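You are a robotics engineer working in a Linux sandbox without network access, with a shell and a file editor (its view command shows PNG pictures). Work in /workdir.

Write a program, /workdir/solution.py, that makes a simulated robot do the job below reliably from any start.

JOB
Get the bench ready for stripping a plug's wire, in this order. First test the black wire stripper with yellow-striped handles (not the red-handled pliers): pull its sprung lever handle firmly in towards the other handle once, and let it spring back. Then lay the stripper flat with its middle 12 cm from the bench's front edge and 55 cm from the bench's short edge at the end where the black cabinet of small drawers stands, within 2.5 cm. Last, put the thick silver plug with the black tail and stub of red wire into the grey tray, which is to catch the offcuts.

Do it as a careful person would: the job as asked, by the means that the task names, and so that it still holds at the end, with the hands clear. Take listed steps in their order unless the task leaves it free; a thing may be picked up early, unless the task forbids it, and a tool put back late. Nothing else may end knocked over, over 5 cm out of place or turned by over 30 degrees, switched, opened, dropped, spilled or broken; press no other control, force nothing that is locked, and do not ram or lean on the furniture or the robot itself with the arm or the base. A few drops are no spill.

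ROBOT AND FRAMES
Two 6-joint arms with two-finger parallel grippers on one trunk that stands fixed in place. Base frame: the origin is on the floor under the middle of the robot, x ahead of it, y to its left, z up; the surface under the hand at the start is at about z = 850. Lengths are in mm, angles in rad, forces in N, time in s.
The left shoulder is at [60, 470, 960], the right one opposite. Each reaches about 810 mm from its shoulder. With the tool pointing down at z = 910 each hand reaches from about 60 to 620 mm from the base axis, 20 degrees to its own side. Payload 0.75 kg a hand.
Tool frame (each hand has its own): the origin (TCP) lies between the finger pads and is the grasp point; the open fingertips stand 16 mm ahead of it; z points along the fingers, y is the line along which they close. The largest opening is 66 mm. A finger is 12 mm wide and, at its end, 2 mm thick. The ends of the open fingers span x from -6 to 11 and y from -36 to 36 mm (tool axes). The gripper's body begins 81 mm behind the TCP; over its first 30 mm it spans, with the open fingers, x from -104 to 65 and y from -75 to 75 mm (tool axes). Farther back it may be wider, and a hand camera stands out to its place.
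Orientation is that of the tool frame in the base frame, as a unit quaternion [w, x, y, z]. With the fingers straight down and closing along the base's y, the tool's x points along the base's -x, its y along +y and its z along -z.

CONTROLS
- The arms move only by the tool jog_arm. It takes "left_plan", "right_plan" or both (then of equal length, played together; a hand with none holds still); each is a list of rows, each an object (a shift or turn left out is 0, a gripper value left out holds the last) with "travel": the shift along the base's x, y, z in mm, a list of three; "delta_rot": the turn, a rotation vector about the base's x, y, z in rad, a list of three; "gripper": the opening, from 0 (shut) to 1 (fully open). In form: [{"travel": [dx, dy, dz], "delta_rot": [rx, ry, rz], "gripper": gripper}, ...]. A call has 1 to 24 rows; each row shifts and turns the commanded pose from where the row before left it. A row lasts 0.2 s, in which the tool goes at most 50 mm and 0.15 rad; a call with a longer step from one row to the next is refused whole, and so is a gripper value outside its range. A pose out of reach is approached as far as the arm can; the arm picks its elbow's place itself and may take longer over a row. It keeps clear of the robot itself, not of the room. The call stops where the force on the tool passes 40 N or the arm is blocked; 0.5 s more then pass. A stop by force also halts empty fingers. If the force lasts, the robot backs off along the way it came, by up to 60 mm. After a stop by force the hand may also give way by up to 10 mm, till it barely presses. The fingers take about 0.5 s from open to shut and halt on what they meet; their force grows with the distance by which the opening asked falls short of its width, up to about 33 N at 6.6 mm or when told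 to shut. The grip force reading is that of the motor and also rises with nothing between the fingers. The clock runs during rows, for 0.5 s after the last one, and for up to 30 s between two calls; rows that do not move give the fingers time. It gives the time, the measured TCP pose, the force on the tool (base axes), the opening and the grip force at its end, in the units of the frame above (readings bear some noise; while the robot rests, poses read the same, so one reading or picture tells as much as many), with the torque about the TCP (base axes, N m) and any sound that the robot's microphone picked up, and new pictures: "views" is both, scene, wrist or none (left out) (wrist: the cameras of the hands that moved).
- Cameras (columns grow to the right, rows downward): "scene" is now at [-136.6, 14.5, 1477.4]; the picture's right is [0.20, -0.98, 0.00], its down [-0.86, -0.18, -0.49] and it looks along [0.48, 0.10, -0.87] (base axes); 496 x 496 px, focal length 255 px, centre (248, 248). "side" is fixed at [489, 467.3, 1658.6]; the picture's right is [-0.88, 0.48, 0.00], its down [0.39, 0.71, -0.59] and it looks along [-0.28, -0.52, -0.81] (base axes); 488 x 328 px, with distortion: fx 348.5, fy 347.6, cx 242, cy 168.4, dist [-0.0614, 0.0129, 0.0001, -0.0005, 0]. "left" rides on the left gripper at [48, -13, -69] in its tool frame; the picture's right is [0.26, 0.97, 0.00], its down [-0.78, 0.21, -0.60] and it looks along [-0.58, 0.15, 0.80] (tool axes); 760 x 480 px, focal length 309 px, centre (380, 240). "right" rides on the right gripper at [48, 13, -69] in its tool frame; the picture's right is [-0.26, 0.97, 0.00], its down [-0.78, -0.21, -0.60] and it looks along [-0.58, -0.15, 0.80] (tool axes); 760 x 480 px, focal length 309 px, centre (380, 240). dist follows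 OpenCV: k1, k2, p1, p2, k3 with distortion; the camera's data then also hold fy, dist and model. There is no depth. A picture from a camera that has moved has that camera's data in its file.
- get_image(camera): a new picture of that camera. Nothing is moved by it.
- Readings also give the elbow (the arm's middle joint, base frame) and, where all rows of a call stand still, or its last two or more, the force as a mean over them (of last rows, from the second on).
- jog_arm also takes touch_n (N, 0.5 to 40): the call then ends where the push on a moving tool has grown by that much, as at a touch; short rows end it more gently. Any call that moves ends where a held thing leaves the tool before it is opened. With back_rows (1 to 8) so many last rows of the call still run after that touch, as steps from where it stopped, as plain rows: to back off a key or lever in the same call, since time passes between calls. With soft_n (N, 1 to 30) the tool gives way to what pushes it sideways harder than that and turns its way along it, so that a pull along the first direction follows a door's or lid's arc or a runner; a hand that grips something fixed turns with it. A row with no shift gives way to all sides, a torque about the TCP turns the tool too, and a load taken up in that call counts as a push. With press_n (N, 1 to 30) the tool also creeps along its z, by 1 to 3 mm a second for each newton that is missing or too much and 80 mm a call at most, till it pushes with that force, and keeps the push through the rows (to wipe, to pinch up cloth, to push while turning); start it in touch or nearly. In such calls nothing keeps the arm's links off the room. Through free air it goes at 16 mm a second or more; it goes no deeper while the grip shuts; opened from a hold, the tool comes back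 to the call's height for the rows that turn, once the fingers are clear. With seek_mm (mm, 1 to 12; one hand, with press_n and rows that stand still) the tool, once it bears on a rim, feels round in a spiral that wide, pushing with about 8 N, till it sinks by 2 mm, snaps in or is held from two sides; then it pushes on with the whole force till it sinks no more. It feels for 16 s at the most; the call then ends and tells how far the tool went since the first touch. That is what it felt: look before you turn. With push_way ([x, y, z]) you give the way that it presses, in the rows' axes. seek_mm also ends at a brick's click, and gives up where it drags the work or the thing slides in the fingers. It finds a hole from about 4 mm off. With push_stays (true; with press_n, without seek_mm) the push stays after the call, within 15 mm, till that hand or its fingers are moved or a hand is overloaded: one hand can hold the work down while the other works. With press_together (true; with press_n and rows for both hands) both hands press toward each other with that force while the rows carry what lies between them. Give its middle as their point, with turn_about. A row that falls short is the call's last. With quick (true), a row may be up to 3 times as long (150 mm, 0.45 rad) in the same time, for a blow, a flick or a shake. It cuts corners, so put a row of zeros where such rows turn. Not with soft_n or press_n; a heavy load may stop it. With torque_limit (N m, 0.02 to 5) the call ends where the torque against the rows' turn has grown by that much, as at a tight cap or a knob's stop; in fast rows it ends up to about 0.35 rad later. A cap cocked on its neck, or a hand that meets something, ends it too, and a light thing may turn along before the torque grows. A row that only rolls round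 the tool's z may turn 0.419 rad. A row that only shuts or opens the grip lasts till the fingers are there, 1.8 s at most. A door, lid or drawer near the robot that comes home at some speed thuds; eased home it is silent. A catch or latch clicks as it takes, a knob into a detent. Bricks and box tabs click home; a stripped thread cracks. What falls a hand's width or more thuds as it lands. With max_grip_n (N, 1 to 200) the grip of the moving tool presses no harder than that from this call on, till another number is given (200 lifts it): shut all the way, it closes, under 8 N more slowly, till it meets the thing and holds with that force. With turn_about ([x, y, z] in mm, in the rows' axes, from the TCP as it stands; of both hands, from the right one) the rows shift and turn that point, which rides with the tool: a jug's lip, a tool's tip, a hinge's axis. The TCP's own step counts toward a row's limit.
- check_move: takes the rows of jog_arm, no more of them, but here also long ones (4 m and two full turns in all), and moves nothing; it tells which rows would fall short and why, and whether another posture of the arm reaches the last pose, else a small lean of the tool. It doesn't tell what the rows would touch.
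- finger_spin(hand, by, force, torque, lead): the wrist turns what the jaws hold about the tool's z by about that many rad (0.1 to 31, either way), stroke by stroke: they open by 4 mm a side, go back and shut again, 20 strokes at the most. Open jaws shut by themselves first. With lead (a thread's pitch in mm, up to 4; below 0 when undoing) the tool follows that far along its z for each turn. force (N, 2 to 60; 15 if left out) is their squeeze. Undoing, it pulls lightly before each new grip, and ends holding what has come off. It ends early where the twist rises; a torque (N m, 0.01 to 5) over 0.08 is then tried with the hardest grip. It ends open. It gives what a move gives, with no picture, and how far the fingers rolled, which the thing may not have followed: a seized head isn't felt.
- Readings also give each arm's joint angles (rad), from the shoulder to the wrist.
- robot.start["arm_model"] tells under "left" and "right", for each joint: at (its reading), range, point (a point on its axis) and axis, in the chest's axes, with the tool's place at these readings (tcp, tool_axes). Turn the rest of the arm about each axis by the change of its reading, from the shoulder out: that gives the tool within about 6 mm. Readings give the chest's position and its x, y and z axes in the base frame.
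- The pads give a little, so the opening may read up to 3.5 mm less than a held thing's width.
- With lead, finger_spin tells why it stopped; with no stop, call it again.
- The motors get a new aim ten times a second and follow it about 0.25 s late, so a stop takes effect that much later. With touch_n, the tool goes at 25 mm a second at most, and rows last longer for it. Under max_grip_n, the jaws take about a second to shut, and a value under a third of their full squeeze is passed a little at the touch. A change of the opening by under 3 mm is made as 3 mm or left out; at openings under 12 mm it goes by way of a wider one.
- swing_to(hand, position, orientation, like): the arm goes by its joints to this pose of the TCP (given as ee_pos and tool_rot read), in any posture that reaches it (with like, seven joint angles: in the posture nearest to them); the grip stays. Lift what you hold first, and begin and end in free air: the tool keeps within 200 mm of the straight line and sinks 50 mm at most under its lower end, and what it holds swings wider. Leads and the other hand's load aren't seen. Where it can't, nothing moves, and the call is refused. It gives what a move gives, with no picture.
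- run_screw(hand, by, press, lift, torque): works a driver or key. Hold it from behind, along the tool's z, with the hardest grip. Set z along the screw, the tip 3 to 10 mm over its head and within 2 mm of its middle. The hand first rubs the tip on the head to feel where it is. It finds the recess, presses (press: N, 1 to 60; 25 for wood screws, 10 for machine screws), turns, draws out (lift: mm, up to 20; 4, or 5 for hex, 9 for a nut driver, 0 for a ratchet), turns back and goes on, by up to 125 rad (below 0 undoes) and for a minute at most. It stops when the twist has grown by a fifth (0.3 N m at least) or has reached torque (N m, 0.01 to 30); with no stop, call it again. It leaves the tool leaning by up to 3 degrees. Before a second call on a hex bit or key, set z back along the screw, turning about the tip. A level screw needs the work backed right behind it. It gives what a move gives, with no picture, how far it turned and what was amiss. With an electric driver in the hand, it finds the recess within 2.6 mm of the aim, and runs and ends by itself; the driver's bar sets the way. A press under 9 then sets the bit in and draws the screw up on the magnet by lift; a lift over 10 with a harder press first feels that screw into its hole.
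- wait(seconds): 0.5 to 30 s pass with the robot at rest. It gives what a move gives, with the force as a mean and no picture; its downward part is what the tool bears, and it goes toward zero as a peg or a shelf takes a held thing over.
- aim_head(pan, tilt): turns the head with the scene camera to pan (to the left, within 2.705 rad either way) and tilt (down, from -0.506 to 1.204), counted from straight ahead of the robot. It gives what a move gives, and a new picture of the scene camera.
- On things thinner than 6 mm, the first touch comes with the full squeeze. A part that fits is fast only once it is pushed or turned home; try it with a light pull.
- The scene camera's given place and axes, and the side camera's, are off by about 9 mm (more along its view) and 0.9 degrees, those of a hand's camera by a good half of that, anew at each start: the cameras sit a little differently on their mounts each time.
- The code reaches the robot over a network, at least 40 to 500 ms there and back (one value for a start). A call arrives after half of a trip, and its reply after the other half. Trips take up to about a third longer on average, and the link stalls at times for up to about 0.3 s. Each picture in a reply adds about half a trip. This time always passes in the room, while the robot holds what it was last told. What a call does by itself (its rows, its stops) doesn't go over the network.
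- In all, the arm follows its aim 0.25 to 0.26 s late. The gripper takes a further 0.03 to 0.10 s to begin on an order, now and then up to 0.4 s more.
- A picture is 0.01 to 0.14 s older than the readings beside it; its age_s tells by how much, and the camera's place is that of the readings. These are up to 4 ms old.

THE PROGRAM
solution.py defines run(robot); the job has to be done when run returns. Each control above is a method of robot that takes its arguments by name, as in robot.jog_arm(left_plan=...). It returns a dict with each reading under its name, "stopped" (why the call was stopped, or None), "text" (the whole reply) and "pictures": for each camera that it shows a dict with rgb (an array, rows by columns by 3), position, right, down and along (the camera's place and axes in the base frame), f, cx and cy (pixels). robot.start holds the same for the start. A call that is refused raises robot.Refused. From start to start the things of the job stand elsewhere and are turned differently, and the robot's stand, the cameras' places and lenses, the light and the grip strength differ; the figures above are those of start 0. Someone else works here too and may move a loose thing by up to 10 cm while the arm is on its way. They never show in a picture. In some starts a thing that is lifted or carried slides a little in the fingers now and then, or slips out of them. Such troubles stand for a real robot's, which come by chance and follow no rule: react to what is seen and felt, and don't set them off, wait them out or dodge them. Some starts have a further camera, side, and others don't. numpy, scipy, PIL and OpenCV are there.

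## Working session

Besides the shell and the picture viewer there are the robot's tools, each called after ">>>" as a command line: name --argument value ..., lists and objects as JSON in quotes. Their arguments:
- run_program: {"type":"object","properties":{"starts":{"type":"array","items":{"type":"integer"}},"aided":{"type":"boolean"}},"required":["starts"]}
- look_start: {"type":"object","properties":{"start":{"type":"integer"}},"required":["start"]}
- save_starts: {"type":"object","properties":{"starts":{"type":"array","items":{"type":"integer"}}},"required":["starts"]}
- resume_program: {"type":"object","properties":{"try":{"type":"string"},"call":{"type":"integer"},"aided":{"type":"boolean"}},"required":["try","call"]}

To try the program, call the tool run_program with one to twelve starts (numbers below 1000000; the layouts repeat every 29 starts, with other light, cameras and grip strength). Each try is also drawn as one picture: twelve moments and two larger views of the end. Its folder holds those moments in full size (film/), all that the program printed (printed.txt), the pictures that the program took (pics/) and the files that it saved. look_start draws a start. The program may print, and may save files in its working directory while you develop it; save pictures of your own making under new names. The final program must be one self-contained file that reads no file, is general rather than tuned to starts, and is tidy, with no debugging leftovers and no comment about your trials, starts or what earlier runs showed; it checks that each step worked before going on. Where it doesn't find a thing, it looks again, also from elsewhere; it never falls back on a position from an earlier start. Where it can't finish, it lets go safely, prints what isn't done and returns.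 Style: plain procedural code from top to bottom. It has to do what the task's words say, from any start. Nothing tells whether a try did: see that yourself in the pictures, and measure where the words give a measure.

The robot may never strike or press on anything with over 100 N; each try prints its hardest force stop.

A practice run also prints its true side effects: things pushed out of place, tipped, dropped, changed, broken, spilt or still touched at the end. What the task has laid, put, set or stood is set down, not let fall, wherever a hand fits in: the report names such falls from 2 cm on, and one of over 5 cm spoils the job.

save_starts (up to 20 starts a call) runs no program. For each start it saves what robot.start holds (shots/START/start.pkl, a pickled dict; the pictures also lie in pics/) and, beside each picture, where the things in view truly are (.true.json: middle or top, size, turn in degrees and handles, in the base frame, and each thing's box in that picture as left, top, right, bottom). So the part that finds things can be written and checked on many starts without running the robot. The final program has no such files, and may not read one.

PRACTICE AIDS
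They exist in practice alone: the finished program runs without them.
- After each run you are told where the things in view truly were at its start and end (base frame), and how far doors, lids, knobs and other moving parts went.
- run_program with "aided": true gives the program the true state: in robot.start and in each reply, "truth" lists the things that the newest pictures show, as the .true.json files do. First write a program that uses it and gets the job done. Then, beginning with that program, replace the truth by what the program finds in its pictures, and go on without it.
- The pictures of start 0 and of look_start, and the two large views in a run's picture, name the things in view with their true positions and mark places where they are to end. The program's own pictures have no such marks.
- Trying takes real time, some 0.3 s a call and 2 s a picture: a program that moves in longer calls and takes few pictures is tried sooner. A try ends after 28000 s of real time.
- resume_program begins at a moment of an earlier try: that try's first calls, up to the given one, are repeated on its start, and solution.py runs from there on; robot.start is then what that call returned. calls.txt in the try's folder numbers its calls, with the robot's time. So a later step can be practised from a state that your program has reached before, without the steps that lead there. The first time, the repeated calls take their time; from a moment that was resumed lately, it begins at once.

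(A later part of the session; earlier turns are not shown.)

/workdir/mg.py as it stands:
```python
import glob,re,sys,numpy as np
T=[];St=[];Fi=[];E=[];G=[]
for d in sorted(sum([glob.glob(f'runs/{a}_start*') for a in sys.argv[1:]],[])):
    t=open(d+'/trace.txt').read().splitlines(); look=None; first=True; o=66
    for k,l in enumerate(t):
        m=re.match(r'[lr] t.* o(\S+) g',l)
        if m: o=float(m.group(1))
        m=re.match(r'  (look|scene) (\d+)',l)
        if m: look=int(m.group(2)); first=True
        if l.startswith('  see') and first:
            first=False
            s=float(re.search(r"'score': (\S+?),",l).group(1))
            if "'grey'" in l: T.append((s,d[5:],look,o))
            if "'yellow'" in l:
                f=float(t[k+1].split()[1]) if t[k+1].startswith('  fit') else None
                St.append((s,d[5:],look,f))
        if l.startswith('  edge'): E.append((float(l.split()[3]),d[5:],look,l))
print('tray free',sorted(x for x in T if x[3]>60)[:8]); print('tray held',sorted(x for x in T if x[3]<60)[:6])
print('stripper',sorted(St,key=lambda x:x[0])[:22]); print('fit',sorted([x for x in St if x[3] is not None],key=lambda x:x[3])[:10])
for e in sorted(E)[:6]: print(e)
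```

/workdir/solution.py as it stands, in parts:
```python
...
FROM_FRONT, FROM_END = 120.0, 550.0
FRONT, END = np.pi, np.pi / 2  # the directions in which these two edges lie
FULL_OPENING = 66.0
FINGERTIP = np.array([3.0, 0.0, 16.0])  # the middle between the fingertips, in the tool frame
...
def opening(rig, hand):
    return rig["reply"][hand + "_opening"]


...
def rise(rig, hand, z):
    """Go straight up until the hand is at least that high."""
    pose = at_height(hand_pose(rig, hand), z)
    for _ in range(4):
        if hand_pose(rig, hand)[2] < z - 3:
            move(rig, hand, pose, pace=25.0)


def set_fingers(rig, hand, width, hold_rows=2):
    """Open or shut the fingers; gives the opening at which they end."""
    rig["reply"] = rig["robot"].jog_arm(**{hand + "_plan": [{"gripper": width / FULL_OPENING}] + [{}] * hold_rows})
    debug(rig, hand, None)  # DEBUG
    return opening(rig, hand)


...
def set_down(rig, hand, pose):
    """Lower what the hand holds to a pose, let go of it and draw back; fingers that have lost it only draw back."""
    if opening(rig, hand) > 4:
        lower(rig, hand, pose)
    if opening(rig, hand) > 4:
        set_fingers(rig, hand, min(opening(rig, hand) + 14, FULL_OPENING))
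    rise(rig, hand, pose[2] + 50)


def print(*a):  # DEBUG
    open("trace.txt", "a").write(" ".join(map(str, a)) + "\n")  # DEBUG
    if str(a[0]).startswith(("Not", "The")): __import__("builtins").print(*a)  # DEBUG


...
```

```bash
cd /workdir && python sm.py 014; python mg.py 014; ls runs/014_start200; head -30 runs/014_start200/calls.txt; cat runs/014_start200/printed.txt | head
```

```text
== runs/014_start142 OK
  shifts ['[ 51 -197 0 ]', '[ 7 -0 0 ]', '[ 6 -2 0 ]'] ends ['ends [[32.0, 2.0], [-32.0, 2.0]] 0.85 0.82'] scenes 4 looks 23
   l wmax 537 Fmax 23 held z (32, 13) sq ['46.0/32']
   r wmax 555 Fmax 30 held z (48, 14) sq []
   fits [0.72, 0.75, 0.81, 0.81]
== runs/014_start200 OK
  shifts ['[ 52 -197 0 ]', '[ 56 -134 0 ]', '[ 7 -5 0 ]', '[ 7 -4 0 ]'] ends ['ends [[29.0, 11.0], [-35.0, 2.0]] 0.9 0.69'] scenes 4 looks 30
   l wmax 538 Fmax 23 held z (34, 9) sq ['46.4/23']
   r wmax 555 Fmax 26 held z (49, 13) sq []
   fits [0.67, 0.81, 0.83, 0.89]
== runs/014_start201 OK
  shifts ['[ -81 -269 0 ]', '[-6 -4 0 ]', '[-7 -7 0 ]'] ends ['ends [[-29.0, 3.0], [34.0, -11.0]] 0.69 0.63'] scenes 4 looks 27
   l wmax 535 Fmax 20 held z (32, 12) sq ['46.2/33']
   r wmax 498 Fmax 20 held z (48, 14) sq []
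   fits [0.17, 0.86, 0.89, 1.0]
== runs/014_start202 OK
  shifts ['[ -50 -281 0 ]', '[8 7 0 ]', '[3 3 0 ]', '[2 3 0 ]'] ends ['ends [[-32.0, 15.0], [30.0, 1.0]] 0.84 0.73'] scenes 4 looks 34
   l wmax 565 Fmax 29 held z (34, 22) sq ['47.3/24']
   r wmax 488 Fmax 17 held z (44, 12) sq []
   fits [0.14, 0.25, 0.83, 0.83]
== runs/014_start203 OK
  shifts ['[ 23 -186 0 ]', '[-1 -0 0 ]', '[-1 -0 0 ]'] ends ['ends [[-35.0, 11.0], [29.0, 6.0]] 0.88 0.75'] scenes 4 looks 23
   l wmax 535 Fmax 20 held z (32, 12) sq ['46.0/32']
   r wmax 545 Fmax 24 held z (48, 12) sq []
   fits [0.81, 0.86, 0.89, 0.94]
== runs/014_start204 OK
  shifts ['[ -19 -219 0 ]', '[1 0 0 ]', '[1 0 0 ]'] ends ['ends [[-37.0, 14.0], [27.0, 10.0]] 0.88 0.81'] scenes 4 looks 25
   l wmax 536 Fmax 18 held z (32, 12) sq ['46.4/32']
   r wmax 527 Fmax 21 held z (46, 12) sq []
   fits [0.72, 0.86, 0.94, 0.94]
== runs/014_start205 OK
  shifts ['[ 6 -192 0 ]', '[ 4 -1 0 ]', '[ 4 -2 0 ]'] ends ['ends [[34.0, -3.0], [-30.0, -7.0]] 0.85 0.79'] scenes 4 looks 23
   l wmax 531 Fmax 21 held z (31, 10) sq ['46.1/33']
   r wmax 509 Fmax 18 held z (46, 14) sq []
   fits [0.75, 0.92, 0.92, 0.97]
== runs/014_start206 OK
  shifts ['[ -7 -210 0 ]', '[7 0 0 ]', '[ 8 -0 0 ]'] ends ['ends [[-36.0, 10.0], [28.0, 1.0]] 0.89 0.75'] scenes 4 looks 24
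   l wmax 520 Fmax 17 held z (31, 11) sq ['46.8/32']
   r wmax 513 Fmax 21 held z (42, 13) sq []
   fits [0.75, 0.94, 0.94, 0.94]
== runs/014_start207 OK
  shifts ['[ -61 -184 0 ]', '[ 9 -2 0 ]', '[ 8 -2 0 ]'] ends ['ends [[37.0, 9.0], [-27.0, 0.0]] 0.91 0.83'] scenes 4 looks 23
   l wmax 538 Fmax 23 held z (36, 12) sq ['46.8/31']
   r wmax 481 Fmax 20 held z (47, 13) sq []
   fits [0.86, 0.97, 1.0, 1.0]
== runs/014_start208 OK
  shifts ['[ -35 -190 0 ]', '[ 0 -5 0 ]', '[ 0 -3 0 ]'] ends ['ends [[38.0, 4.0], [-26.0, -5.0]] 0.85 0.74'] scenes 4 looks 23
   l wmax 537 Fmax 22 held z (35, 10) sq ['47.4/33']
   r wmax 551 Fmax 27 held z (47, 14) sq []
   fits [0.89, 0.97, 1.0, 1.0]
== runs/014_start209 OK
  shifts ['[ -99 -295 0 ]', '[-0 -8 0 ]', '[ 0 -8 0 ]'] ends ['ends [[35.0, -3.0], [-29.0, -3.0]] 0.75 0.91'] scenes 4 looks 27
   l wmax 529 Fmax 20 held z (27, 12) sq ['47.4/32']
   r wmax 546 Fmax 23 held z (46, 14) sq []
   fits [0.81, 0.92, 0.97, 1.0]
== runs/014_start210 OK
  shifts ['[ -87 -192 0 ]', '[7 0 0 ]', '[7 0 0 ]'] ends ['ends [[-32.0, 11.0], [32.0, 2.0]] 0.88 0.76'] scenes 4 looks 35
   l wmax 539 Fmax 23 held z (32, 11) sq ['47.4/33']
   r wmax 567 Fmax 21 held z (45, 18) sq []
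    ! r t127 [483.4 -83.3 890.7] [  4.   3. -11.] err [ -2.9   2.2 -14.7] w552 F11 Fz2 o0.0 g26 stopped in row 1 (right hand): the held thing left the tool;
    ! r t164 [ 463.3 -128.8  916.1] [ 25.   4. -12.] err [2.7 4.6 8.7] w508 F12 Fz3 o0.0 g26 stopped in row 3 (right hand): the held thing left the tool; th
   fits [0.78, 0.89, 0.94, 0.94]
tray free [(0.73, '014_start202', 25, 66.0), (0.73, '014_start210', 16, 66.0), (0.76, '014_start202', 34, 66.0), (0.76, '014_start210', 35, 66.0), (0.78, '014_start202', 27, 66.0), (0.79, '014_start208', 16, 65.9), (0.8, '014_start142', 16, 65.9), (0.81, '014_start142', 15, 65.9)]
tray held [(0.22, '014_start210', 33, 18.3), (0.26, '014_start208', 21, 18.5), (0.27, '014_start205', 21, 18.2), (0.29, '014_start202', 32, 18.4), (0.3, '014_start207', 21, 18.1), (0.31, '014_start142', 21, 18.2)]
stripper [(0.14, '014_start209', 4, None), (0.19, '014_start202', 5, 0.14), (0.24, '014_start201', 4, 0.17), (0.37, '014_start200', 11, 0.67), (0.45, '014_start201', 3, 1.0), (0.49, '014_start201', 2, 1.0), (0.49, '014_start204', 7, 0.94), (0.5, '014_start204', 6, 0.72), (0.51, '014_start201', 16, 1.0), (0.51, '014_start201', 29, 1.0), (0.52, '014_start201', 9, 0.86), (0.52, '014_start203', 5, 0.81), (0.52, '014_start206', 5, 0.75), (0.52, '014_start206', 6, 0.97), (0.53, '014_start200', 5, 0.81), (0.53, '014_start208', 5, 0.89), (0.53, '014_start208', 6, 0.97), (0.54, '014_start200', 6, 0.89), (0.54, '014_start201', 8, 1.0), (0.55, '014_start201', 7, 1.0), (0.55, '014_start201', 10, 1.0), (0.55, '014_start204', 2, 1.0)]
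fit [(0.19, '014_start202', 5, 0.14), (0.24, '014_start201', 4, 0.17), (0.37, '014_start200', 11, 0.67), (0.6, '014_start142', 3, 0.72), (0.5, '014_start204', 6, 0.72), (0.62, '014_start142', 5, 0.75), (0.59, '014_start205', 5, 0.75), (0.52, '014_start206', 5, 0.75), (0.57, '014_start210', 5, 0.78), (0.62, '014_start142', 4, 0.81)]
(0.51, '014_start205', 0, '  edge 1.6 657.0 0.51 657.0 0.51')
(0.52, '014_start209', 0, '  edge 3.1 292.0 0.52 292.0 0.52')
(0.55, '014_start142', 26, '  edge 3.1 113.7 0.55 113.7 0.55')
(0.56, '014_start201', 0, '  edge 1.6 634.0 0.56 634.0 0.56')
(0.57, '014_start142', 7, '  edge 1.6 352.1 0.57 352.1 0.57')
(0.57, '014_start206', 0, '  edge 1.6 614.0 0.57 614.0 0.57')
calls.txt
film
film.png
log.pkl
pics
printed.txt
solution.py
trace.txt
1 2.1 s jog_arm
2 4.5 s jog_arm
3 5.7 s aim_head
4 7.3 s aim_head
5 12.4 s jog_arm
6 13.3 s jog_arm
7 16.0 s jog_arm
8 16.8 s jog_arm
9 18.8 s jog_arm
10 19.6 s jog_arm
11 21.6 s jog_arm
12 22.4 s jog_arm
13 23.2 s jog_arm
14 24.0 s jog_arm
15 24.8 s jog_arm
16 27.8 s jog_arm
17 29.6 s jog_arm
18 30.9 s jog_arm
19 31.7 s jog_arm
20 32.5 s jog_arm
21 34.3 s jog_arm
22 37.1 s jog_arm
23 38.0 s jog_arm
24 41.4 s jog_arm
25 42.2 s jog_arm
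26 44.4 s jog_arm
27 45.2 s jog_arm
28 47.3 s jog_arm
29 48.1 s jog_arm
30 49.9 s jog_arm
```

```bash
cd /workdir && grep -n '' runs/014_start200/trace.txt | sed -n '45,100p' | cut -c1-170; echo ......; grep -n '' runs/014_start210/trace.txt | grep -E 'r t1[2-7]' | cut -c1-170 | head -60
```

```text
45:  fit 1.0 [309.9 205.5 854.4] [82.6  0.1  3. ]
46:  edge 3.1 67.5 0.7 67.5 0.7
47:shift [  52.51405235 -197.85660291    0.        ]
48:l t44 [ 299.8  277.1 1025.1] [-87.  -1.   0.] err [ 3.3 -4.2 -2.9] w408 F17 Fz6 o66.0 g0  
49:  look 9
50:  see [314. 207.] 84 {'score': 0.65, 'dark': 0.69, 'shaded': 0.64, 'yellow': 0.63}
51:  fit 1.0 [311.5 207.6 854.1] [83.1  0.1  3.5]
52:l t47 [297.5 268.  962.8] [-86.   1.  -1.] err [-1.  -0.3 10.5] w368 F8 Fz7 o66.0 g0  
53:  look 10
54:  see [315. 212.] 84 {'score': 0.62, 'dark': 0.67, 'shaded': 0.59, 'yellow': 0.59}
55:  fit 0.94 [314.8 211.9 852.5] [83.7  0.5  3. ]
56:l t50 [301.1 263.7 907.3] [-86.   0.  -0.] err [-0.6 -0.2 -1. ] w350 F7 Fz7 o66.0 g0  
57:  look 11
58:  see [303. 172.] 48 {'score': 0.37, 'dark': 0.47, 'shaded': 0.43, 'yellow': 0.21}
59:  fit 0.67 [304.5 165.7 852.9] [54.1 -0.1  0.3]
60:l t53 [316.3 221.7 906.6] [-114.   -1.    0.] err [-2.6  4.3 -4. ] w388 F16 Fz-2 o66.0 g0  
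61:  look 12
62:  see [305. 168.] 52 {'score': 0.58, 'dark': 0.62, 'shaded': 0.6, 'yellow': 0.53}
63:  fit 0.83 [302.6 166.5 853.5] [51.6 -0.7  3.4]
64:l t56 [316.4 220.6 936.9] [-114.   -2.    1.] err [  0.2  -0.4 -13.1] w407 F10 Fz-10 o66.0 g0  
65:l t57 [316.4 220.4 950.7] [-115.   -0.    0.] err [ 0.2 -0.6  0.7] w407 F9 Fz-9 o66.0 g0  
66:l t60 [ 287.9  378.5 1157. ] [-18.   2.   1.] err [ 7. -5.  4.] w469 F10 Fz-10 o8.1 g0  
67:  look 13
68:  see [293. 143.] 52 {'score': 0.71, 'dark': 0.72, 'shaded': 0.7, 'yellow': 0.72}
69:  fit 1.0 [286.5 148.4 863.1] [49.  -1.8  3.2]
70:  edge 1.6 415.2 0.61 415.2 0.61
71:l t64 [ 313.5  215.  1075.5] [-89.  -1.  -1.] err [-5.8  7.2  7.5] w477 F16 Fz-9 o65.8 g0  
72:  look 14
73:  see [297. 155.] 52 {'score': 0.73, 'dark': 0.69, 'shaded': 0.77, 'yellow': 0.74}
74:  fit 1.0 [293.9 157.5 854.6] [49.9 -1.   3.5]
75:  edge 3.1 64.0 0.64 64.0 0.64
76:shift [  56.01135391 -134.79317179    0.        ]
77:l t68 [ 323.7  224.  1032.2] [-119.    0.   -1.] err [ 0.1 -4.5  4.7] w451 F8 Fz8 o65.8 g0  
78:  look 15
79:  see [300. 160.] 52 {'score': 0.69, 'dark': 0.68, 'shaded': 0.74, 'yellow': 0.65}
80:  fit 1.0 [295.5 160.5 854.8] [50.4 -0.6  3.3]
81:l t71 [319.2 219.9 957.9] [-119.    0.   -0.] err [1.8 1.3 4.9] w410 F7 Fz6 o65.8 g0  
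82:  look 16
83:  see [302. 163.] 52 {'score': 0.66, 'dark': 0.65, 'shaded': 0.66, 'yellow': 0.66}
84:  fit 0.94 [299.8 163.8 853.7] [51.2 -1.   3.4]
85:l t74 [316.6 214.1 906.8] [-118.    0.    0.] err [-0.2 -0.5 -1.9] w391 F8 Fz7 o65.8 g0  
86:  look 17
87:  see [304. 166.] 52 {'score': 0.6, 'dark': 0.63, 'shaded': 0.58, 'yellow': 0.58}
88:  fit 0.89 [302.6 166.2 853.2] [51.6 -0.6  3.1]
89:l t77 [315.8 213.9 904.7] [-118.    0.   -0.] err  w389 F7 Fz5 o31.8 g0  
90:l t78 [316.  210.7 894.7] [-118.    0.   -1.] err [ 0.2 -1.6  1.5] w387 F7 Fz7 o31.8 g0  
91:l t78 [315.4 211.5 885.5] [-118.    0.   -3.] err [-0.3  0.3 -0.2] w382 F7 Fz6 o31.8 g0  
92:l t79 [315.3 210.7 877.2] [-118.   -0.   -3.] err [-0.4  0.3  0.7] w380 F8 Fz7 o31.8 g0  
93:l t80 [316.1 210.6 868.9] [-118.   -0.   -3.] err [0.4 0.2 0.7] w378 F8 Fz7 o31.8 g0  
94:l t82 [316.6 211.  868.2] [-117.   -0.   -3.] err  w378 F14 Fz12 o11.8 g23  
95:l t83 [310.4 216.5 870.8] [-118.   -2.   -3.] err [ -6.2   5.5 -17.4] w378 F12 Fz-12 o11.8 g23  
96:l t83 [317.6 210.6 887. ] [-117.   -0.   -3.] err [ 1.  -0.4 -1.2] w385 F12 Fz-11 o11.7 g24  
97:l t85 [332.1 158.6 902.6] [-99.   2.  -4.] err [ 2.9  0.3 12.4] w426 F17 Fz-3 o11.7 g23  
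98:l t86 [341.1 105.5 889.4] [-80.   0.  -3.] err [ 0.3 -0.4 -0.8] w469 F19 Fz-4 o11.7 g23  
99:l t87 [352.8  54.9 887.7] [-62.  -0.  -3.] err [ 0.5  1.3 -2.5] w513 F23 Fz-2 o11.7 g23  
100:l t88 [353.6  52.3 881.5] [-61.  -0.  -3.] err [ 1.3 -1.3  2.8] w514 F8 Fz2 o11.7 g23  
......
118:r t120 [480.4 -85.1 882.5] [  4.   4. -12.] err [-1.4 -0.1 -1.7] w542 F19 Fz1 o37.0 g0  
119:r t121 [484.6 -85.1 873.4] [  4.   4. -12.] err [ 0.6 -0.8 -0.1] w543 F20 Fz-0 o37.0 g0  
120:r t122 [486.4 -83.5 872.1] [  4.   4. -12.] err [2.4 0.8 2.5] w544 F5 Fz4 o37.0 g0  
121:r t123 [486.5 -84.8 870.1] [  4.   4. -12.] err [ 2.5 -0.5  0.5] w543 F6 Fz4 o37.0 g0  
122:r t125 [486.3 -85.5 869.4] [  4.   4. -12.] err  w543 F9 Fz7 o18.0 g34  
123:r t126 [482.2 -84.7 886.4] [  4.   3. -11.] err [ -4.1   0.8 -19. ] w551 F8 Fz-6 o19.2 g0  
124:r t127 [483.4 -83.3 890.7] [  4.   3. -11.] err [ -2.9   2.2 -14.7] w552 F11 Fz2 o0.0 g26 stopped in row 1 (right hand): the held thing left the tool; the commanded p
125:r t128 [484.3 -86.3 890.2] [  4.   3. -11.] err [ -2.   -0.8 -15.2] w551 F19 Fz-3 o0.0 g25  
126:r t129 [485.9 -85.4 906. ] [  4.   4. -12.] err [-0.4  0.1  0.6] w551 F19 Fz-1 o0.0 g25  
127:r t130 [486.2 -85.7 918.2] [  4.   4. -12.] err [ 0.3 -0.3 -3.8] w555 F8 Fz-7 o0.0 g25  
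128:r t131 [487.1 -85.3 921.6] [  4.   4. -12.] err [ 1.2  0.1 -0.4] w556 F9 Fz-8 o0.0 g25  
129:r t132 [489.4 -83.7 951.8] [  4.   4. -13.] err [2.3 1.6 1.8] w567 F7 Fz-6 o0.0 g24  
130:r t135 [ 402.3 -273.2 1042.1] [88.  3. -2.] err [ 3.8  2.8 16.1] w491 F16 Fz3 o65.7 g0  
133:r t137 [ 395.9 -265.7  974.2] [88. -0. -0.] err [-3.  -3.2  8.2] w446 F9 Fz3 o65.7 g0  
137:r t144 [ 409.5 -106.1 1019.2] [  4.   5. -15.] err [ 0.   0.6 -0.6] w522 F18 Fz-6 o65.7 g0  
140:r t147 [438.6 -98.8 951.5] [  4.   4. -11.] err [-4.4 -1.3  2.2] w526 F17 Fz-2 o65.7 g0  
143:r t150 [462.  -89.3 907.8] [  4.   4. -11.] err [-0.2  1.2  2.4] w535 F18 Fz-1 o65.7 g0  
146:r t154 [463.  -88.7 907.7] [  4.   4. -11.] err  w535 F17 Fz-0 o36.7 g0  
147:r t155 [470.1 -87.8 892.4] [  4.   4. -11.] err [-1.4 -0.9 -2.1] w538 F19 Fz0 o36.7 g0  
148:r t156 [479.4 -86.4 882.8] [  4.   4. -11.] err [ 0.8 -1.  -0.6] w543 F19 Fz-1 o36.7 g0  
149:r t157 [481.4 -84.5 877. ] [  4.   4. -11.] err [1.6 0.6 3.2] w544 F5 Fz5 o36.7 g0  
150:r t157 [481.  -85.1 870.6] [  4.   4. -11.] err [1.2 0.  1.1] w541 F6 Fz5 o36.7 g0  
151:r t159 [480.9 -85.7 869.8] [  4.   4. -11.] err  w541 F15 Fz2 o18.1 g33  
152:r t160 [479.1 -88.2 884.1] [  4.   3. -10.] err [ -1.8  -2.5 -21.7] w548 F8 Fz-6 o18.1 g33  
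153:r t161 [479.7 -85.5 900.2] [  4.   4. -10.] err [-1.2  0.2 -5.6] w550 F9 Fz-8 o18.1 g33  
154:r t162 [480.8 -84.8 904.4] [  4.   4. -11.] err [-0.1  0.9 -1.4] w551 F8 Fz-8 o18.0 g33  
155:r t164 [ 463.3 -128.8  916.1] [ 25.   4. -12.] err [2.7 4.6 8.7] w508 F12 Fz3 o0.0 g26 stopped in row 3 (right hand): the held thing left the tool; the commanded pose
156:r t165 [ 461.7 -130.4  916.5] [ 25.   4. -11.] err [-1.6 -1.6 -5.9] w508 F9 Fz-6 o0.0 g26  
157:r t166 [ 463.5 -129.   921.2] [ 25.   4. -11.] err [ 0.2 -0.2 -1.2] w511 F8 Fz-6 o0.0 g26  
158:r t167 [ 464.7 -128.6  941.7] [ 25.   4. -11.] err [ 1.2  0.4 -8.3] w521 F8 Fz-8 o0.0 g26  
159:r t168 [ 464.5 -129.   953.3] [ 25.   4. -11.] err [1.  0.  3.3] w523 F7 Fz-5 o0.0 g26  
160:r t171 [ 404.7 -269.4 1038.1] [88.  2. -2.] err [ 4.7  6.6 12.1] w488 F15 Fz2 o66.0 g0  
163:r t173 [ 394.2 -268.9  971.1] [88. -0. -0.] err [-4.7 -4.9  5.1] w443 F12 Fz2 o66.0 g0  
167:r t179 [ 411.6 -155.  1028.2] [25. -1. -9.] err [0.8 0.1 3.9] w516 F17 Fz-7 o66.0 g0  
```

View /workdir/runs/014_start210/film.png

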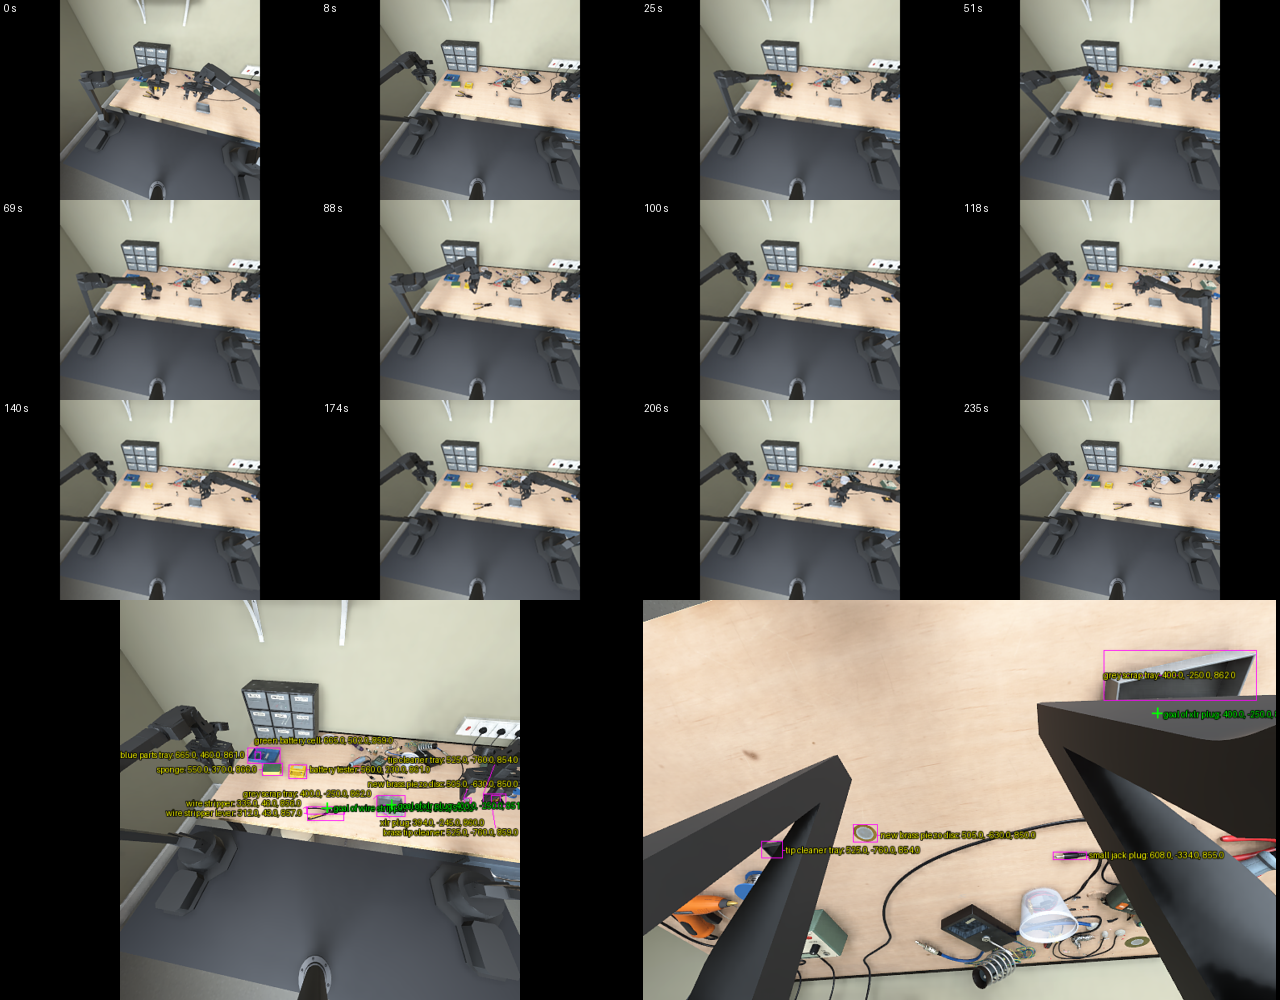

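```bash
cd /workdir && cp solution.py v6_debug.py && python - <<'E'
import re
s=open('v6_debug.py').read()
s=''.join(l for l in s.splitlines(True) if '# DEBUG' not in l)
s=re.sub(r'\n{4,}','\n\n\n',s)
old="FRONT, END = np.pi, np.pi / 2  # the directions in which these two edges lie\n"
new="FRONT, END = np.pi, np.pi / 2  # the directions in which these two edges lie; the cabinet's end is on the left\n"
assert old in s
s=s.replace(old,new)
open('solution.py','w').write(s)
E
python -m pyflakes solution.py 2>&1 | head; python -m pycodestyle --max-line-length=120 solution.py 2>&1 | head; python -c "import ast;ast.parse(open('solution.py').read())"; awk 'length>120' solution.py; grep -n -iE 'debug|pickle|open\(|trace|log\b|start [0-9]|trial|earlier|runs' solution.py; wc -l solution.py; diff v6_debug.py solution.py | grep '^>' ; tail -22 solution.py; grep -n '#' solution.py | grep -v -- '-----'
```

```text
python3.13: No module named pyflakes
python3.13: No module named pycodestyle
112:    return {"light": np.log(picture["rgb"].astype(np.float32) + 12), "f": picture["f"],
186:    exposed = light.max(2) < np.log(255)
239:        trial = np.array([score, np.full_like(score, yaw), *scores.values()])
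240:        best = trial if best is None else np.where(score > best[0], trial, best)
772 solution.py
> FRONT, END = np.pi, np.pi / 2  # the directions in which these two edges lie; the cabinet's end is on the left
            set_down(rig, hand, at_height(pose, BENCH_Z + FINGERTIP[2] + 2))
        elif pose[2] < BENCH_Z + 40:
            set_fingers(rig, hand, min(opening(rig, hand) + 20, FULL_OPENING))
    park(rig)


def run(robot):
    start, hands = robot.start, ("left", "right")
    rig = {"robot": robot, "reply": start, "stripper": None,
           "mount": {hand: find_mount(start, hand) for hand in hands},
           "shoulder": {hand: np.add(start["chest position"], start["arm_model"][hand]["point"][1]) for hand in hands}}
    steps = [(find_bench, "finding the bench's edges"), (test_stripper, "testing the stripper's lever"),
             (lay_stripper, "laying the stripper at its place"), (put_plug, "putting the plug into the tray"),
             (recheck_stripper, "checking the stripper's place at the end")]
    try:
        while steps and steps[0][0](rig):
            print("Done:", steps.pop(0)[1])
    except robot.Refused as refusal:
        print("The robot refused a call:", refusal)
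    let_go(rig)
    for _, name in steps:
        print("Not done:", name)
15:FRONT, END = np.pi, np.pi / 2  # the directions in which these two edges lie; the cabinet's end is on the left
17:FINGERTIP = np.array([3.0, 0.0, 16.0])  # the middle between the fingertips, in the tool frame
19:EASY_REACH = 535.0  # shoulder to wrist; a straighter arm mistakes its own friction for a collision
20:TOUCH_FORCE = 10.5  # upward, in N; the joints' friction reads as less than this on the way down
21:ROLL_COST = {"left": 25.0, "right": 2.0}  # the flat stripper needs level fingertips, the round plug doesn't
38:# Each thing has its parts as convex bodies, each with the look (cue) that it has, and
39:#   hand, spot, twist, pitch, standoffs: which hand comes down over which spot of it, how turned, and in what stages;
40:#   level, step, turn: the height, the grain and the range of degrees in which it is looked for;
41:#   rim, foreign, least: a margin that has to be free of these cues, and the least scores at which it counts as seen.
42:# The stripper's origin is its rivet, with x toward the handles and y toward the lever; the plug's x points to its tail.
53:LAYING_YAW = -1.08  # about the way in which the left arm reaches across the bench
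71:SQUEEZED_WIDTH, HANDLE_WIDTH, PLUG_WIDTH = (40, 51), (5, 17), (13, 26)  # openings that tell of a good grip
337:    tone += 0.3 * ramp(np.exp(view["light"][..., 0]) - 12, 225, 252)  # a burnt-out bench is brighter than it reads
344:        # All that is clearly darker than the bench counts alike, so that lines on the floor don't pass for its edge.
605:            # The stripper's outline fits only while its handles stand apart.
634:    # The hand takes hold with the lean that it will need at the goal, so that the stripper stays level.
```

```bash
cd /workdir && python - <<'E'
for f in ('solution.py','v6_debug.py'):
    s=open(f).read()
    old='''        set_fingers(rig, hand, min(opening(rig, hand) + 14, FULL_OPENING))
    rise(rig, hand, pose[2] + 50)
'''
    new='''        set_fingers(rig, hand, min(opening(rig, hand) + 14, FULL_OPENING))
    else:
        print("The", hand, "hand has lost its hold.")
    rise(rig, hand, pose[2] + 50)
'''
    assert s.count(old)==1
    s=s.replace(old,new)
    s=s.replace("trial = np.array([score","layers = np.array([score").replace("best = trial if best is None else np.where(score > best[0], trial, best)","best = layers if best is None else np.where(score > best[0], layers, best)")
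    open(f,'w').write(s)
E
python -c "import solution" && cp solution.py v6_clean.py && md5sum solution.py; python -c "print([(n,n%29) for n in range(4010,4046)])"
```

```text
2ac2ec5df8993bba997c2ed32f19c1bb  solution.py
[(4010, 8), (4011, 9), (4012, 10), (4013, 11), (4014, 12), (4015, 13), (4016, 14), (4017, 15), (4018, 16), (4019, 17), (4020, 18), (4021, 19), (4022, 20), (4023, 21), (4024, 22), (4025, 23), (4026, 24), (4027, 25), (4028, 26), (4029, 27), (4030, 28), (4031, 0), (4032, 1), (4033, 2), (4034, 3), (4035, 4), (4036, 5), (4037, 6), (4038, 7), (4039, 8), (4040, 9), (4041, 10), (4042, 11), (4043, 12), (4044, 13), (4045, 14)]
```

>>> run_program --starts '[4010,4011,4012,4013,4014,4015,4016,4017,4018,4019,4020,4021]'

```text
start 4010: the program ran to its end; ended at 245 s after 149 calls; force stops 0; side effects: none; picture: runs/015_start4010/film.png
truly, at the start (base frame, mm): wire stripper lever middle [397.0, 269.0, 857.0], turned to -0.0 degrees (shut 0.0, open 11.0); wire stripper middle [418.0, 261.0, 856.0], turned -90.0 degrees; workbench front strip top [410.0, -300.0, 850.0], turned -90.0 degrees; xlr plug middle [523.0, 8.0, 858.0], turned 137.0 degrees; grey scrap tray top [450.0, -250.0, 851.0], turned -90.0 degrees; grey scrap tray middle [450.0, -250.0, 862.0], turned -90.0 degrees; sprung tester contact middle [590.0, 255.0, 868.0], slid to -0.0 (shut 0.0, open 3.0); battery tester middle [610.0, 230.0, 861.0], turned -90.0 degrees; sponge middle [600.0, 370.0, 866.0]; usb plug middle [629.0, -179.0, 854.0], turned 52.0 degrees; pliers arm middle [677.0, -62.0, 854.0], turned to -0.0 degrees (shut 0.0, open 30.0); usb lead middle [694.0, -140.0, 853.0]; long-nose pliers middle [701.0, -46.0, 854.0], turned -90.0 degrees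; mini usb plug middle [655.0, -263.0, 854.0], turned -16.0 degrees; small clear bag middle [697.0, -196.0, 850.0], its own corners [[664.0, -149.0, 850.0], [667.0, -245.0, 850.0], [729.0, -244.0, 850.0], [726.0, -148.0, 850.0]], 100% lying open; soldering iron middle [711.0, -65.0, 871.0], turned 137.0 degrees
truly, at the end (base frame, mm): wire stripper lever middle [369.0, 50.0, 857.0], turned to -0.0 degrees (shut 0.0, open 11.0); wire stripper middle [391.0, 54.0, 856.0], turned -60.0 degrees; workbench front strip top [410.0, -300.0, 850.0], turned -90.0 degrees; xlr plug middle [450.0, -253.0, 860.0], turned -101.0 degrees; grey scrap tray top [450.0, -250.0, 851.0], turned -90.0 degrees; grey scrap tray middle [450.0, -250.0, 862.0], turned -90.0 degrees; sponge middle [600.0, 370.0, 866.0]; new brass piezo disc middle [555.0, -630.0, 850.0], turned -90.0 degrees; battery tester middle [610.0, 230.0, 861.0], turned -90.0 degrees; small jack plug middle [658.0, -334.0, 855.0], turned -97.0 degrees; mini usb plug middle [655.0, -263.0, 854.0], turned -16.0 degrees
truly, parts that move: wire stripper lever turns from 0 (shut) to 11 (open) degrees: -0 at the start, -0 to 11 on the way, -0 at the end; sprung tester contact slides from 0 (shut) to 3 (open) mm: -0 at the start, -0 to -0 on the way, -0 at the end; pliers arm turns from 0 (shut) to 30 (open) degrees: -0 at the start, -0 to -0 on the way, -0 at the end; recorder record key slides from 0 (shut) to 1 (open) mm: -0 at the start, -0 to -0 on the way, -0 at the end; recorder stop key slides from 0 (shut) to 1 (open) mm: -0 at the start, -0 to -0 on the way, -0 at the end; recorder power key slides from 0 (shut) to 1 (open) mm: -0 at the start, -0 to -0 on the way, -0 at the end; recorder file key slides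 from 0 (shut) to 1 (open) mm: -0 at the start, -0 to -0 on the way, -0 at the end; recorder gain minus key slides from 0 (shut) to 1 (open) mm: -0 at the start, -0 to -0 on the way, -0 at the end
Done: finding the bench's edges
Done: testing the stripper's lever
The left hand has lost its hold.
Done: laying the stripper at its place
Done: putting the plug into the tray
Done: checking the stripper's place at the end

start 4011: the program ran to its end; ended at 161 s after 105 calls; force stops 0; side effects: none; picture: runs/015_start4011/film.png
truly, at the start (base frame, mm): wire stripper lever middle [344.0, 251.0, 857.0], turned to -0.0 degrees (shut 0.0, open 11.0); wire stripper middle [365.0, 243.0, 856.0], turned -90.0 degrees; workbench front strip top [360.0, -300.0, 850.0], turned -90.0 degrees; xlr plug middle [407.0, -62.0, 858.0], turned 5.0 degrees; grey scrap tray top [400.0, -250.0, 851.0], turned -90.0 degrees; grey scrap tray middle [400.0, -250.0, 862.0], turned -90.0 degrees; sprung tester contact middle [540.0, 255.0, 868.0], slid to -0.0 (shut 0.0, open 3.0); battery tester middle [560.0, 230.0, 861.0], turned -90.0 degrees; sponge middle [550.0, 370.0, 866.0]; usb plug middle [579.0, -179.0, 854.0], turned 52.0 degrees; pliers arm middle [627.0, -62.0, 854.0], turned to -0.0 degrees (shut 0.0, open 30.0); usb lead middle [644.0, -140.0, 853.0]; long-nose pliers middle [651.0, -46.0, 854.0], turned -90.0 degrees; mini usb plug middle [605.0, -263.0, 854.0], turned -16.0 degrees
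truly, at the end (base frame, mm): wire stripper lever middle [320.0, 46.0, 857.0], turned to -0.0 degrees (shut 0.0, open 11.0); wire stripper middle [343.0, 48.0, 856.0], turned -65.0 degrees; workbench front strip top [360.0, -300.0, 850.0], turned -90.0 degrees; xlr plug middle [406.0, -249.0, 860.0], turned 82.0 degrees; grey scrap tray top [392.0, -250.0, 851.0], turned -91.0 degrees; grey scrap tray middle [392.0, -250.0, 862.0], turned -91.0 degrees; sponge middle [550.0, 370.0, 866.0]; new brass piezo disc middle [505.0, -630.0, 850.0], turned -90.0 degrees; small jack plug middle [608.0, -334.0, 855.0], turned -97.0 degrees; battery tester middle [560.0, 230.0, 861.0], turned -90.0 degrees; purple battery cell middle [665.0, 472.0, 859.0], turned 0.0 degrees; mini usb plug middle [605.0, -263.0, 854.0], turned -16.0 degrees; blue parts tray middle [665.0, 460.0, 861.0], turned -90.0 degrees; usb plug middle [579.0, -179.0, 854.0], turned 52.0 degrees; brass tip cleaner middle [525.0, -760.0, 859.0], turned -90.0 degrees; tip cleaner tray middle [525.0, -760.0, 854.0], turned -90.0 degrees
truly, parts that move: wire stripper lever turns from 0 (shut) to 11 (open) degrees: -0 at the start, -0 to 11 on the way, -0 at the end; sprung tester contact slides from 0 (shut) to 3 (open) mm: -0 at the start, -0 to -0 on the way, -0 at the end; pliers arm turns from 0 (shut) to 30 (open) degrees: -0 at the start, -0 to -0 on the way, -0 at the end; recorder record key slides from 0 (shut) to 1 (open) mm: -0 at the start, -0 to -0 on the way, -0 at the end; recorder power key slides from 0 (shut) to 1 (open) mm: -0 at the start, -0 to -0 on the way, -0 at the end; recorder file key slides from 0 (shut) to 1 (open) mm: -0 at the start, -0 to -0 on the way, -0 at the end;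 recorder gain minus key slides from 0 (shut) to 1 (open) mm: -0 at the start, -0 to -0 on the way, -0 at the end
Done: finding the bench's edges
Done: testing the stripper's lever
Done: laying the stripper at its place
Done: putting the plug into the tray
Done: checking the stripper's place at the end

start 4012: the program ran to its end; ended at 161 s after 108 calls; force stops 0; side effects: none; picture: runs/015_start4012/film.png
truly, at the start (base frame, mm): wire stripper lever middle [344.0, 247.0, 857.0], turned to -0.0 degrees (shut 0.0, open 11.0); wire stripper middle [365.0, 239.0, 856.0], turned -90.0 degrees; workbench front strip top [360.0, -300.0, 850.0], turned -90.0 degrees; xlr plug middle [283.0, -118.0, 858.0], turned 93.0 degrees; grey scrap tray top [400.0, -250.0, 851.0], turned -90.0 degrees; sprung tester contact middle [540.0, 255.0, 868.0], slid to -0.0 (shut 0.0, open 3.0); battery tester middle [560.0, 230.0, 861.0], turned -90.0 degrees; grey scrap tray middle [400.0, -250.0, 862.0], turned -90.0 degrees; sponge middle [550.0, 370.0, 866.0]; usb plug middle [579.0, -179.0, 854.0], turned 52.0 degrees; pliers arm middle [627.0, -62.0, 854.0], turned to -0.0 degrees (shut 0.0, open 30.0); white battery cell middle [665.0, 442.0, 859.0], turned 0.0 degrees; usb lead middle [644.0, -140.0, 853.0]; mini usb plug middle [605.0, -263.0, 854.0], turned -16.0 degrees; blue parts tray middle [665.0, 460.0, 861.0], turned -90.0 degrees; long-nose pliers middle [651.0, -46.0, 854.0], turned -90.0 degrees
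truly, at the end (base frame, mm): wire stripper lever middle [317.0, 52.0, 857.0], turned to -0.0 degrees (shut 0.0, open 11.0); wire stripper middle [340.0, 56.0, 856.0], turned -59.0 degrees; workbench front strip top [360.0, -300.0, 850.0], turned -90.0 degrees; xlr plug middle [403.0, -246.0, 860.0], turned 87.0 degrees; grey scrap tray top [405.0, -251.0, 851.0], turned -90.0 degrees; grey scrap tray middle [405.0, -251.0, 862.0], turned -90.0 degrees; sponge middle [550.0, 370.0, 866.0]; new brass piezo disc middle [505.0, -630.0, 850.0], turned -90.0 degrees; sprung tester contact middle [540.0, 255.0, 868.0], slid to -0.0 (shut 0.0, open 3.0); small jack plug middle [608.0, -334.0, 855.0], turned -97.0 degrees; battery tester middle [560.0, 230.0, 861.0], turned -90.0 degrees; mini usb plug middle [605.0, -263.0, 854.0], turned -16.0 degrees; blue parts tray middle [665.0, 460.0, 861.0], turned -90.0 degrees; brass tip cleaner middle [525.0, -760.0, 859.0], turned -90.0 degrees; tip cleaner tray middle [525.0, -760.0, 854.0], turned -90.0 degrees; usb plug middle [579.0, -179.0, 854.0], turned 52.0 degrees
truly, parts that move: wire stripper lever turns from 0 (shut) to 11 (open) degrees: -0 at the start, -0 to 11 on the way, -0 at the end; sprung tester contact slides from 0 (shut) to 3 (open) mm: -0 at the start, -0 to -0 on the way, -0 at the end; pliers arm turns from 0 (shut) to 30 (open) degrees: -0 at the start, -0 to -0 on the way, -0 at the end; recorder power key slides from 0 (shut) to 1 (open) mm: -0 at the start, -0 to -0 on the way, -0 at the end; recorder file key slides from 0 (shut) to 1 (open) mm: -0 at the start, -0 to -0 on the way, -0 at the end; recorder gain minus key slides from 0 (shut) to 1 (open) mm: -0 at the start, -0 to -0 on the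 way, -0 at the end; recorder mark key slides from 0 (shut) to 1 (open) mm: -0 at the start, -0 to -0 on the way, -0 at the end; recorder erase key slides from 0 (shut) to 1 (open) mm: -0 at the start, -0 to -0 on the way, -0 at the end
Done: finding the bench's edges
Done: testing the stripper's lever
Done: laying the stripper at its place
Done: putting the plug into the tray
Done: checking the stripper's place at the end

start 4013: the program ran to its end; ended at 172 s after 104 calls; force stops 0; side effects: none; picture: runs/015_start4013/film.png
truly, at the start (base frame, mm): wire stripper lever middle [320.0, 199.0, 857.0], turned to -0.0 degrees (shut 0.0, open 11.0); wire stripper middle [341.0, 191.0, 856.0], turned -90.0 degrees; workbench front strip top [360.0, -350.0, 850.0], turned -90.0 degrees; xlr plug middle [294.0, -270.0, 858.0], turned -102.0 degrees; grey scrap tray top [400.0, -300.0, 851.0], turned -90.0 degrees; sprung tester contact middle [540.0, 205.0, 868.0], slid to -0.0 (shut 0.0, open 3.0); battery tester middle [560.0, 180.0, 861.0], turned -90.0 degrees; grey scrap tray middle [400.0, -300.0, 862.0], turned -90.0 degrees; sponge middle [550.0, 320.0, 866.0]; usb plug middle [579.0, -229.0, 854.0], turned 52.0 degrees; pliers arm middle [627.0, -112.0, 854.0], turned to -0.0 degrees (shut 0.0, open 30.0)
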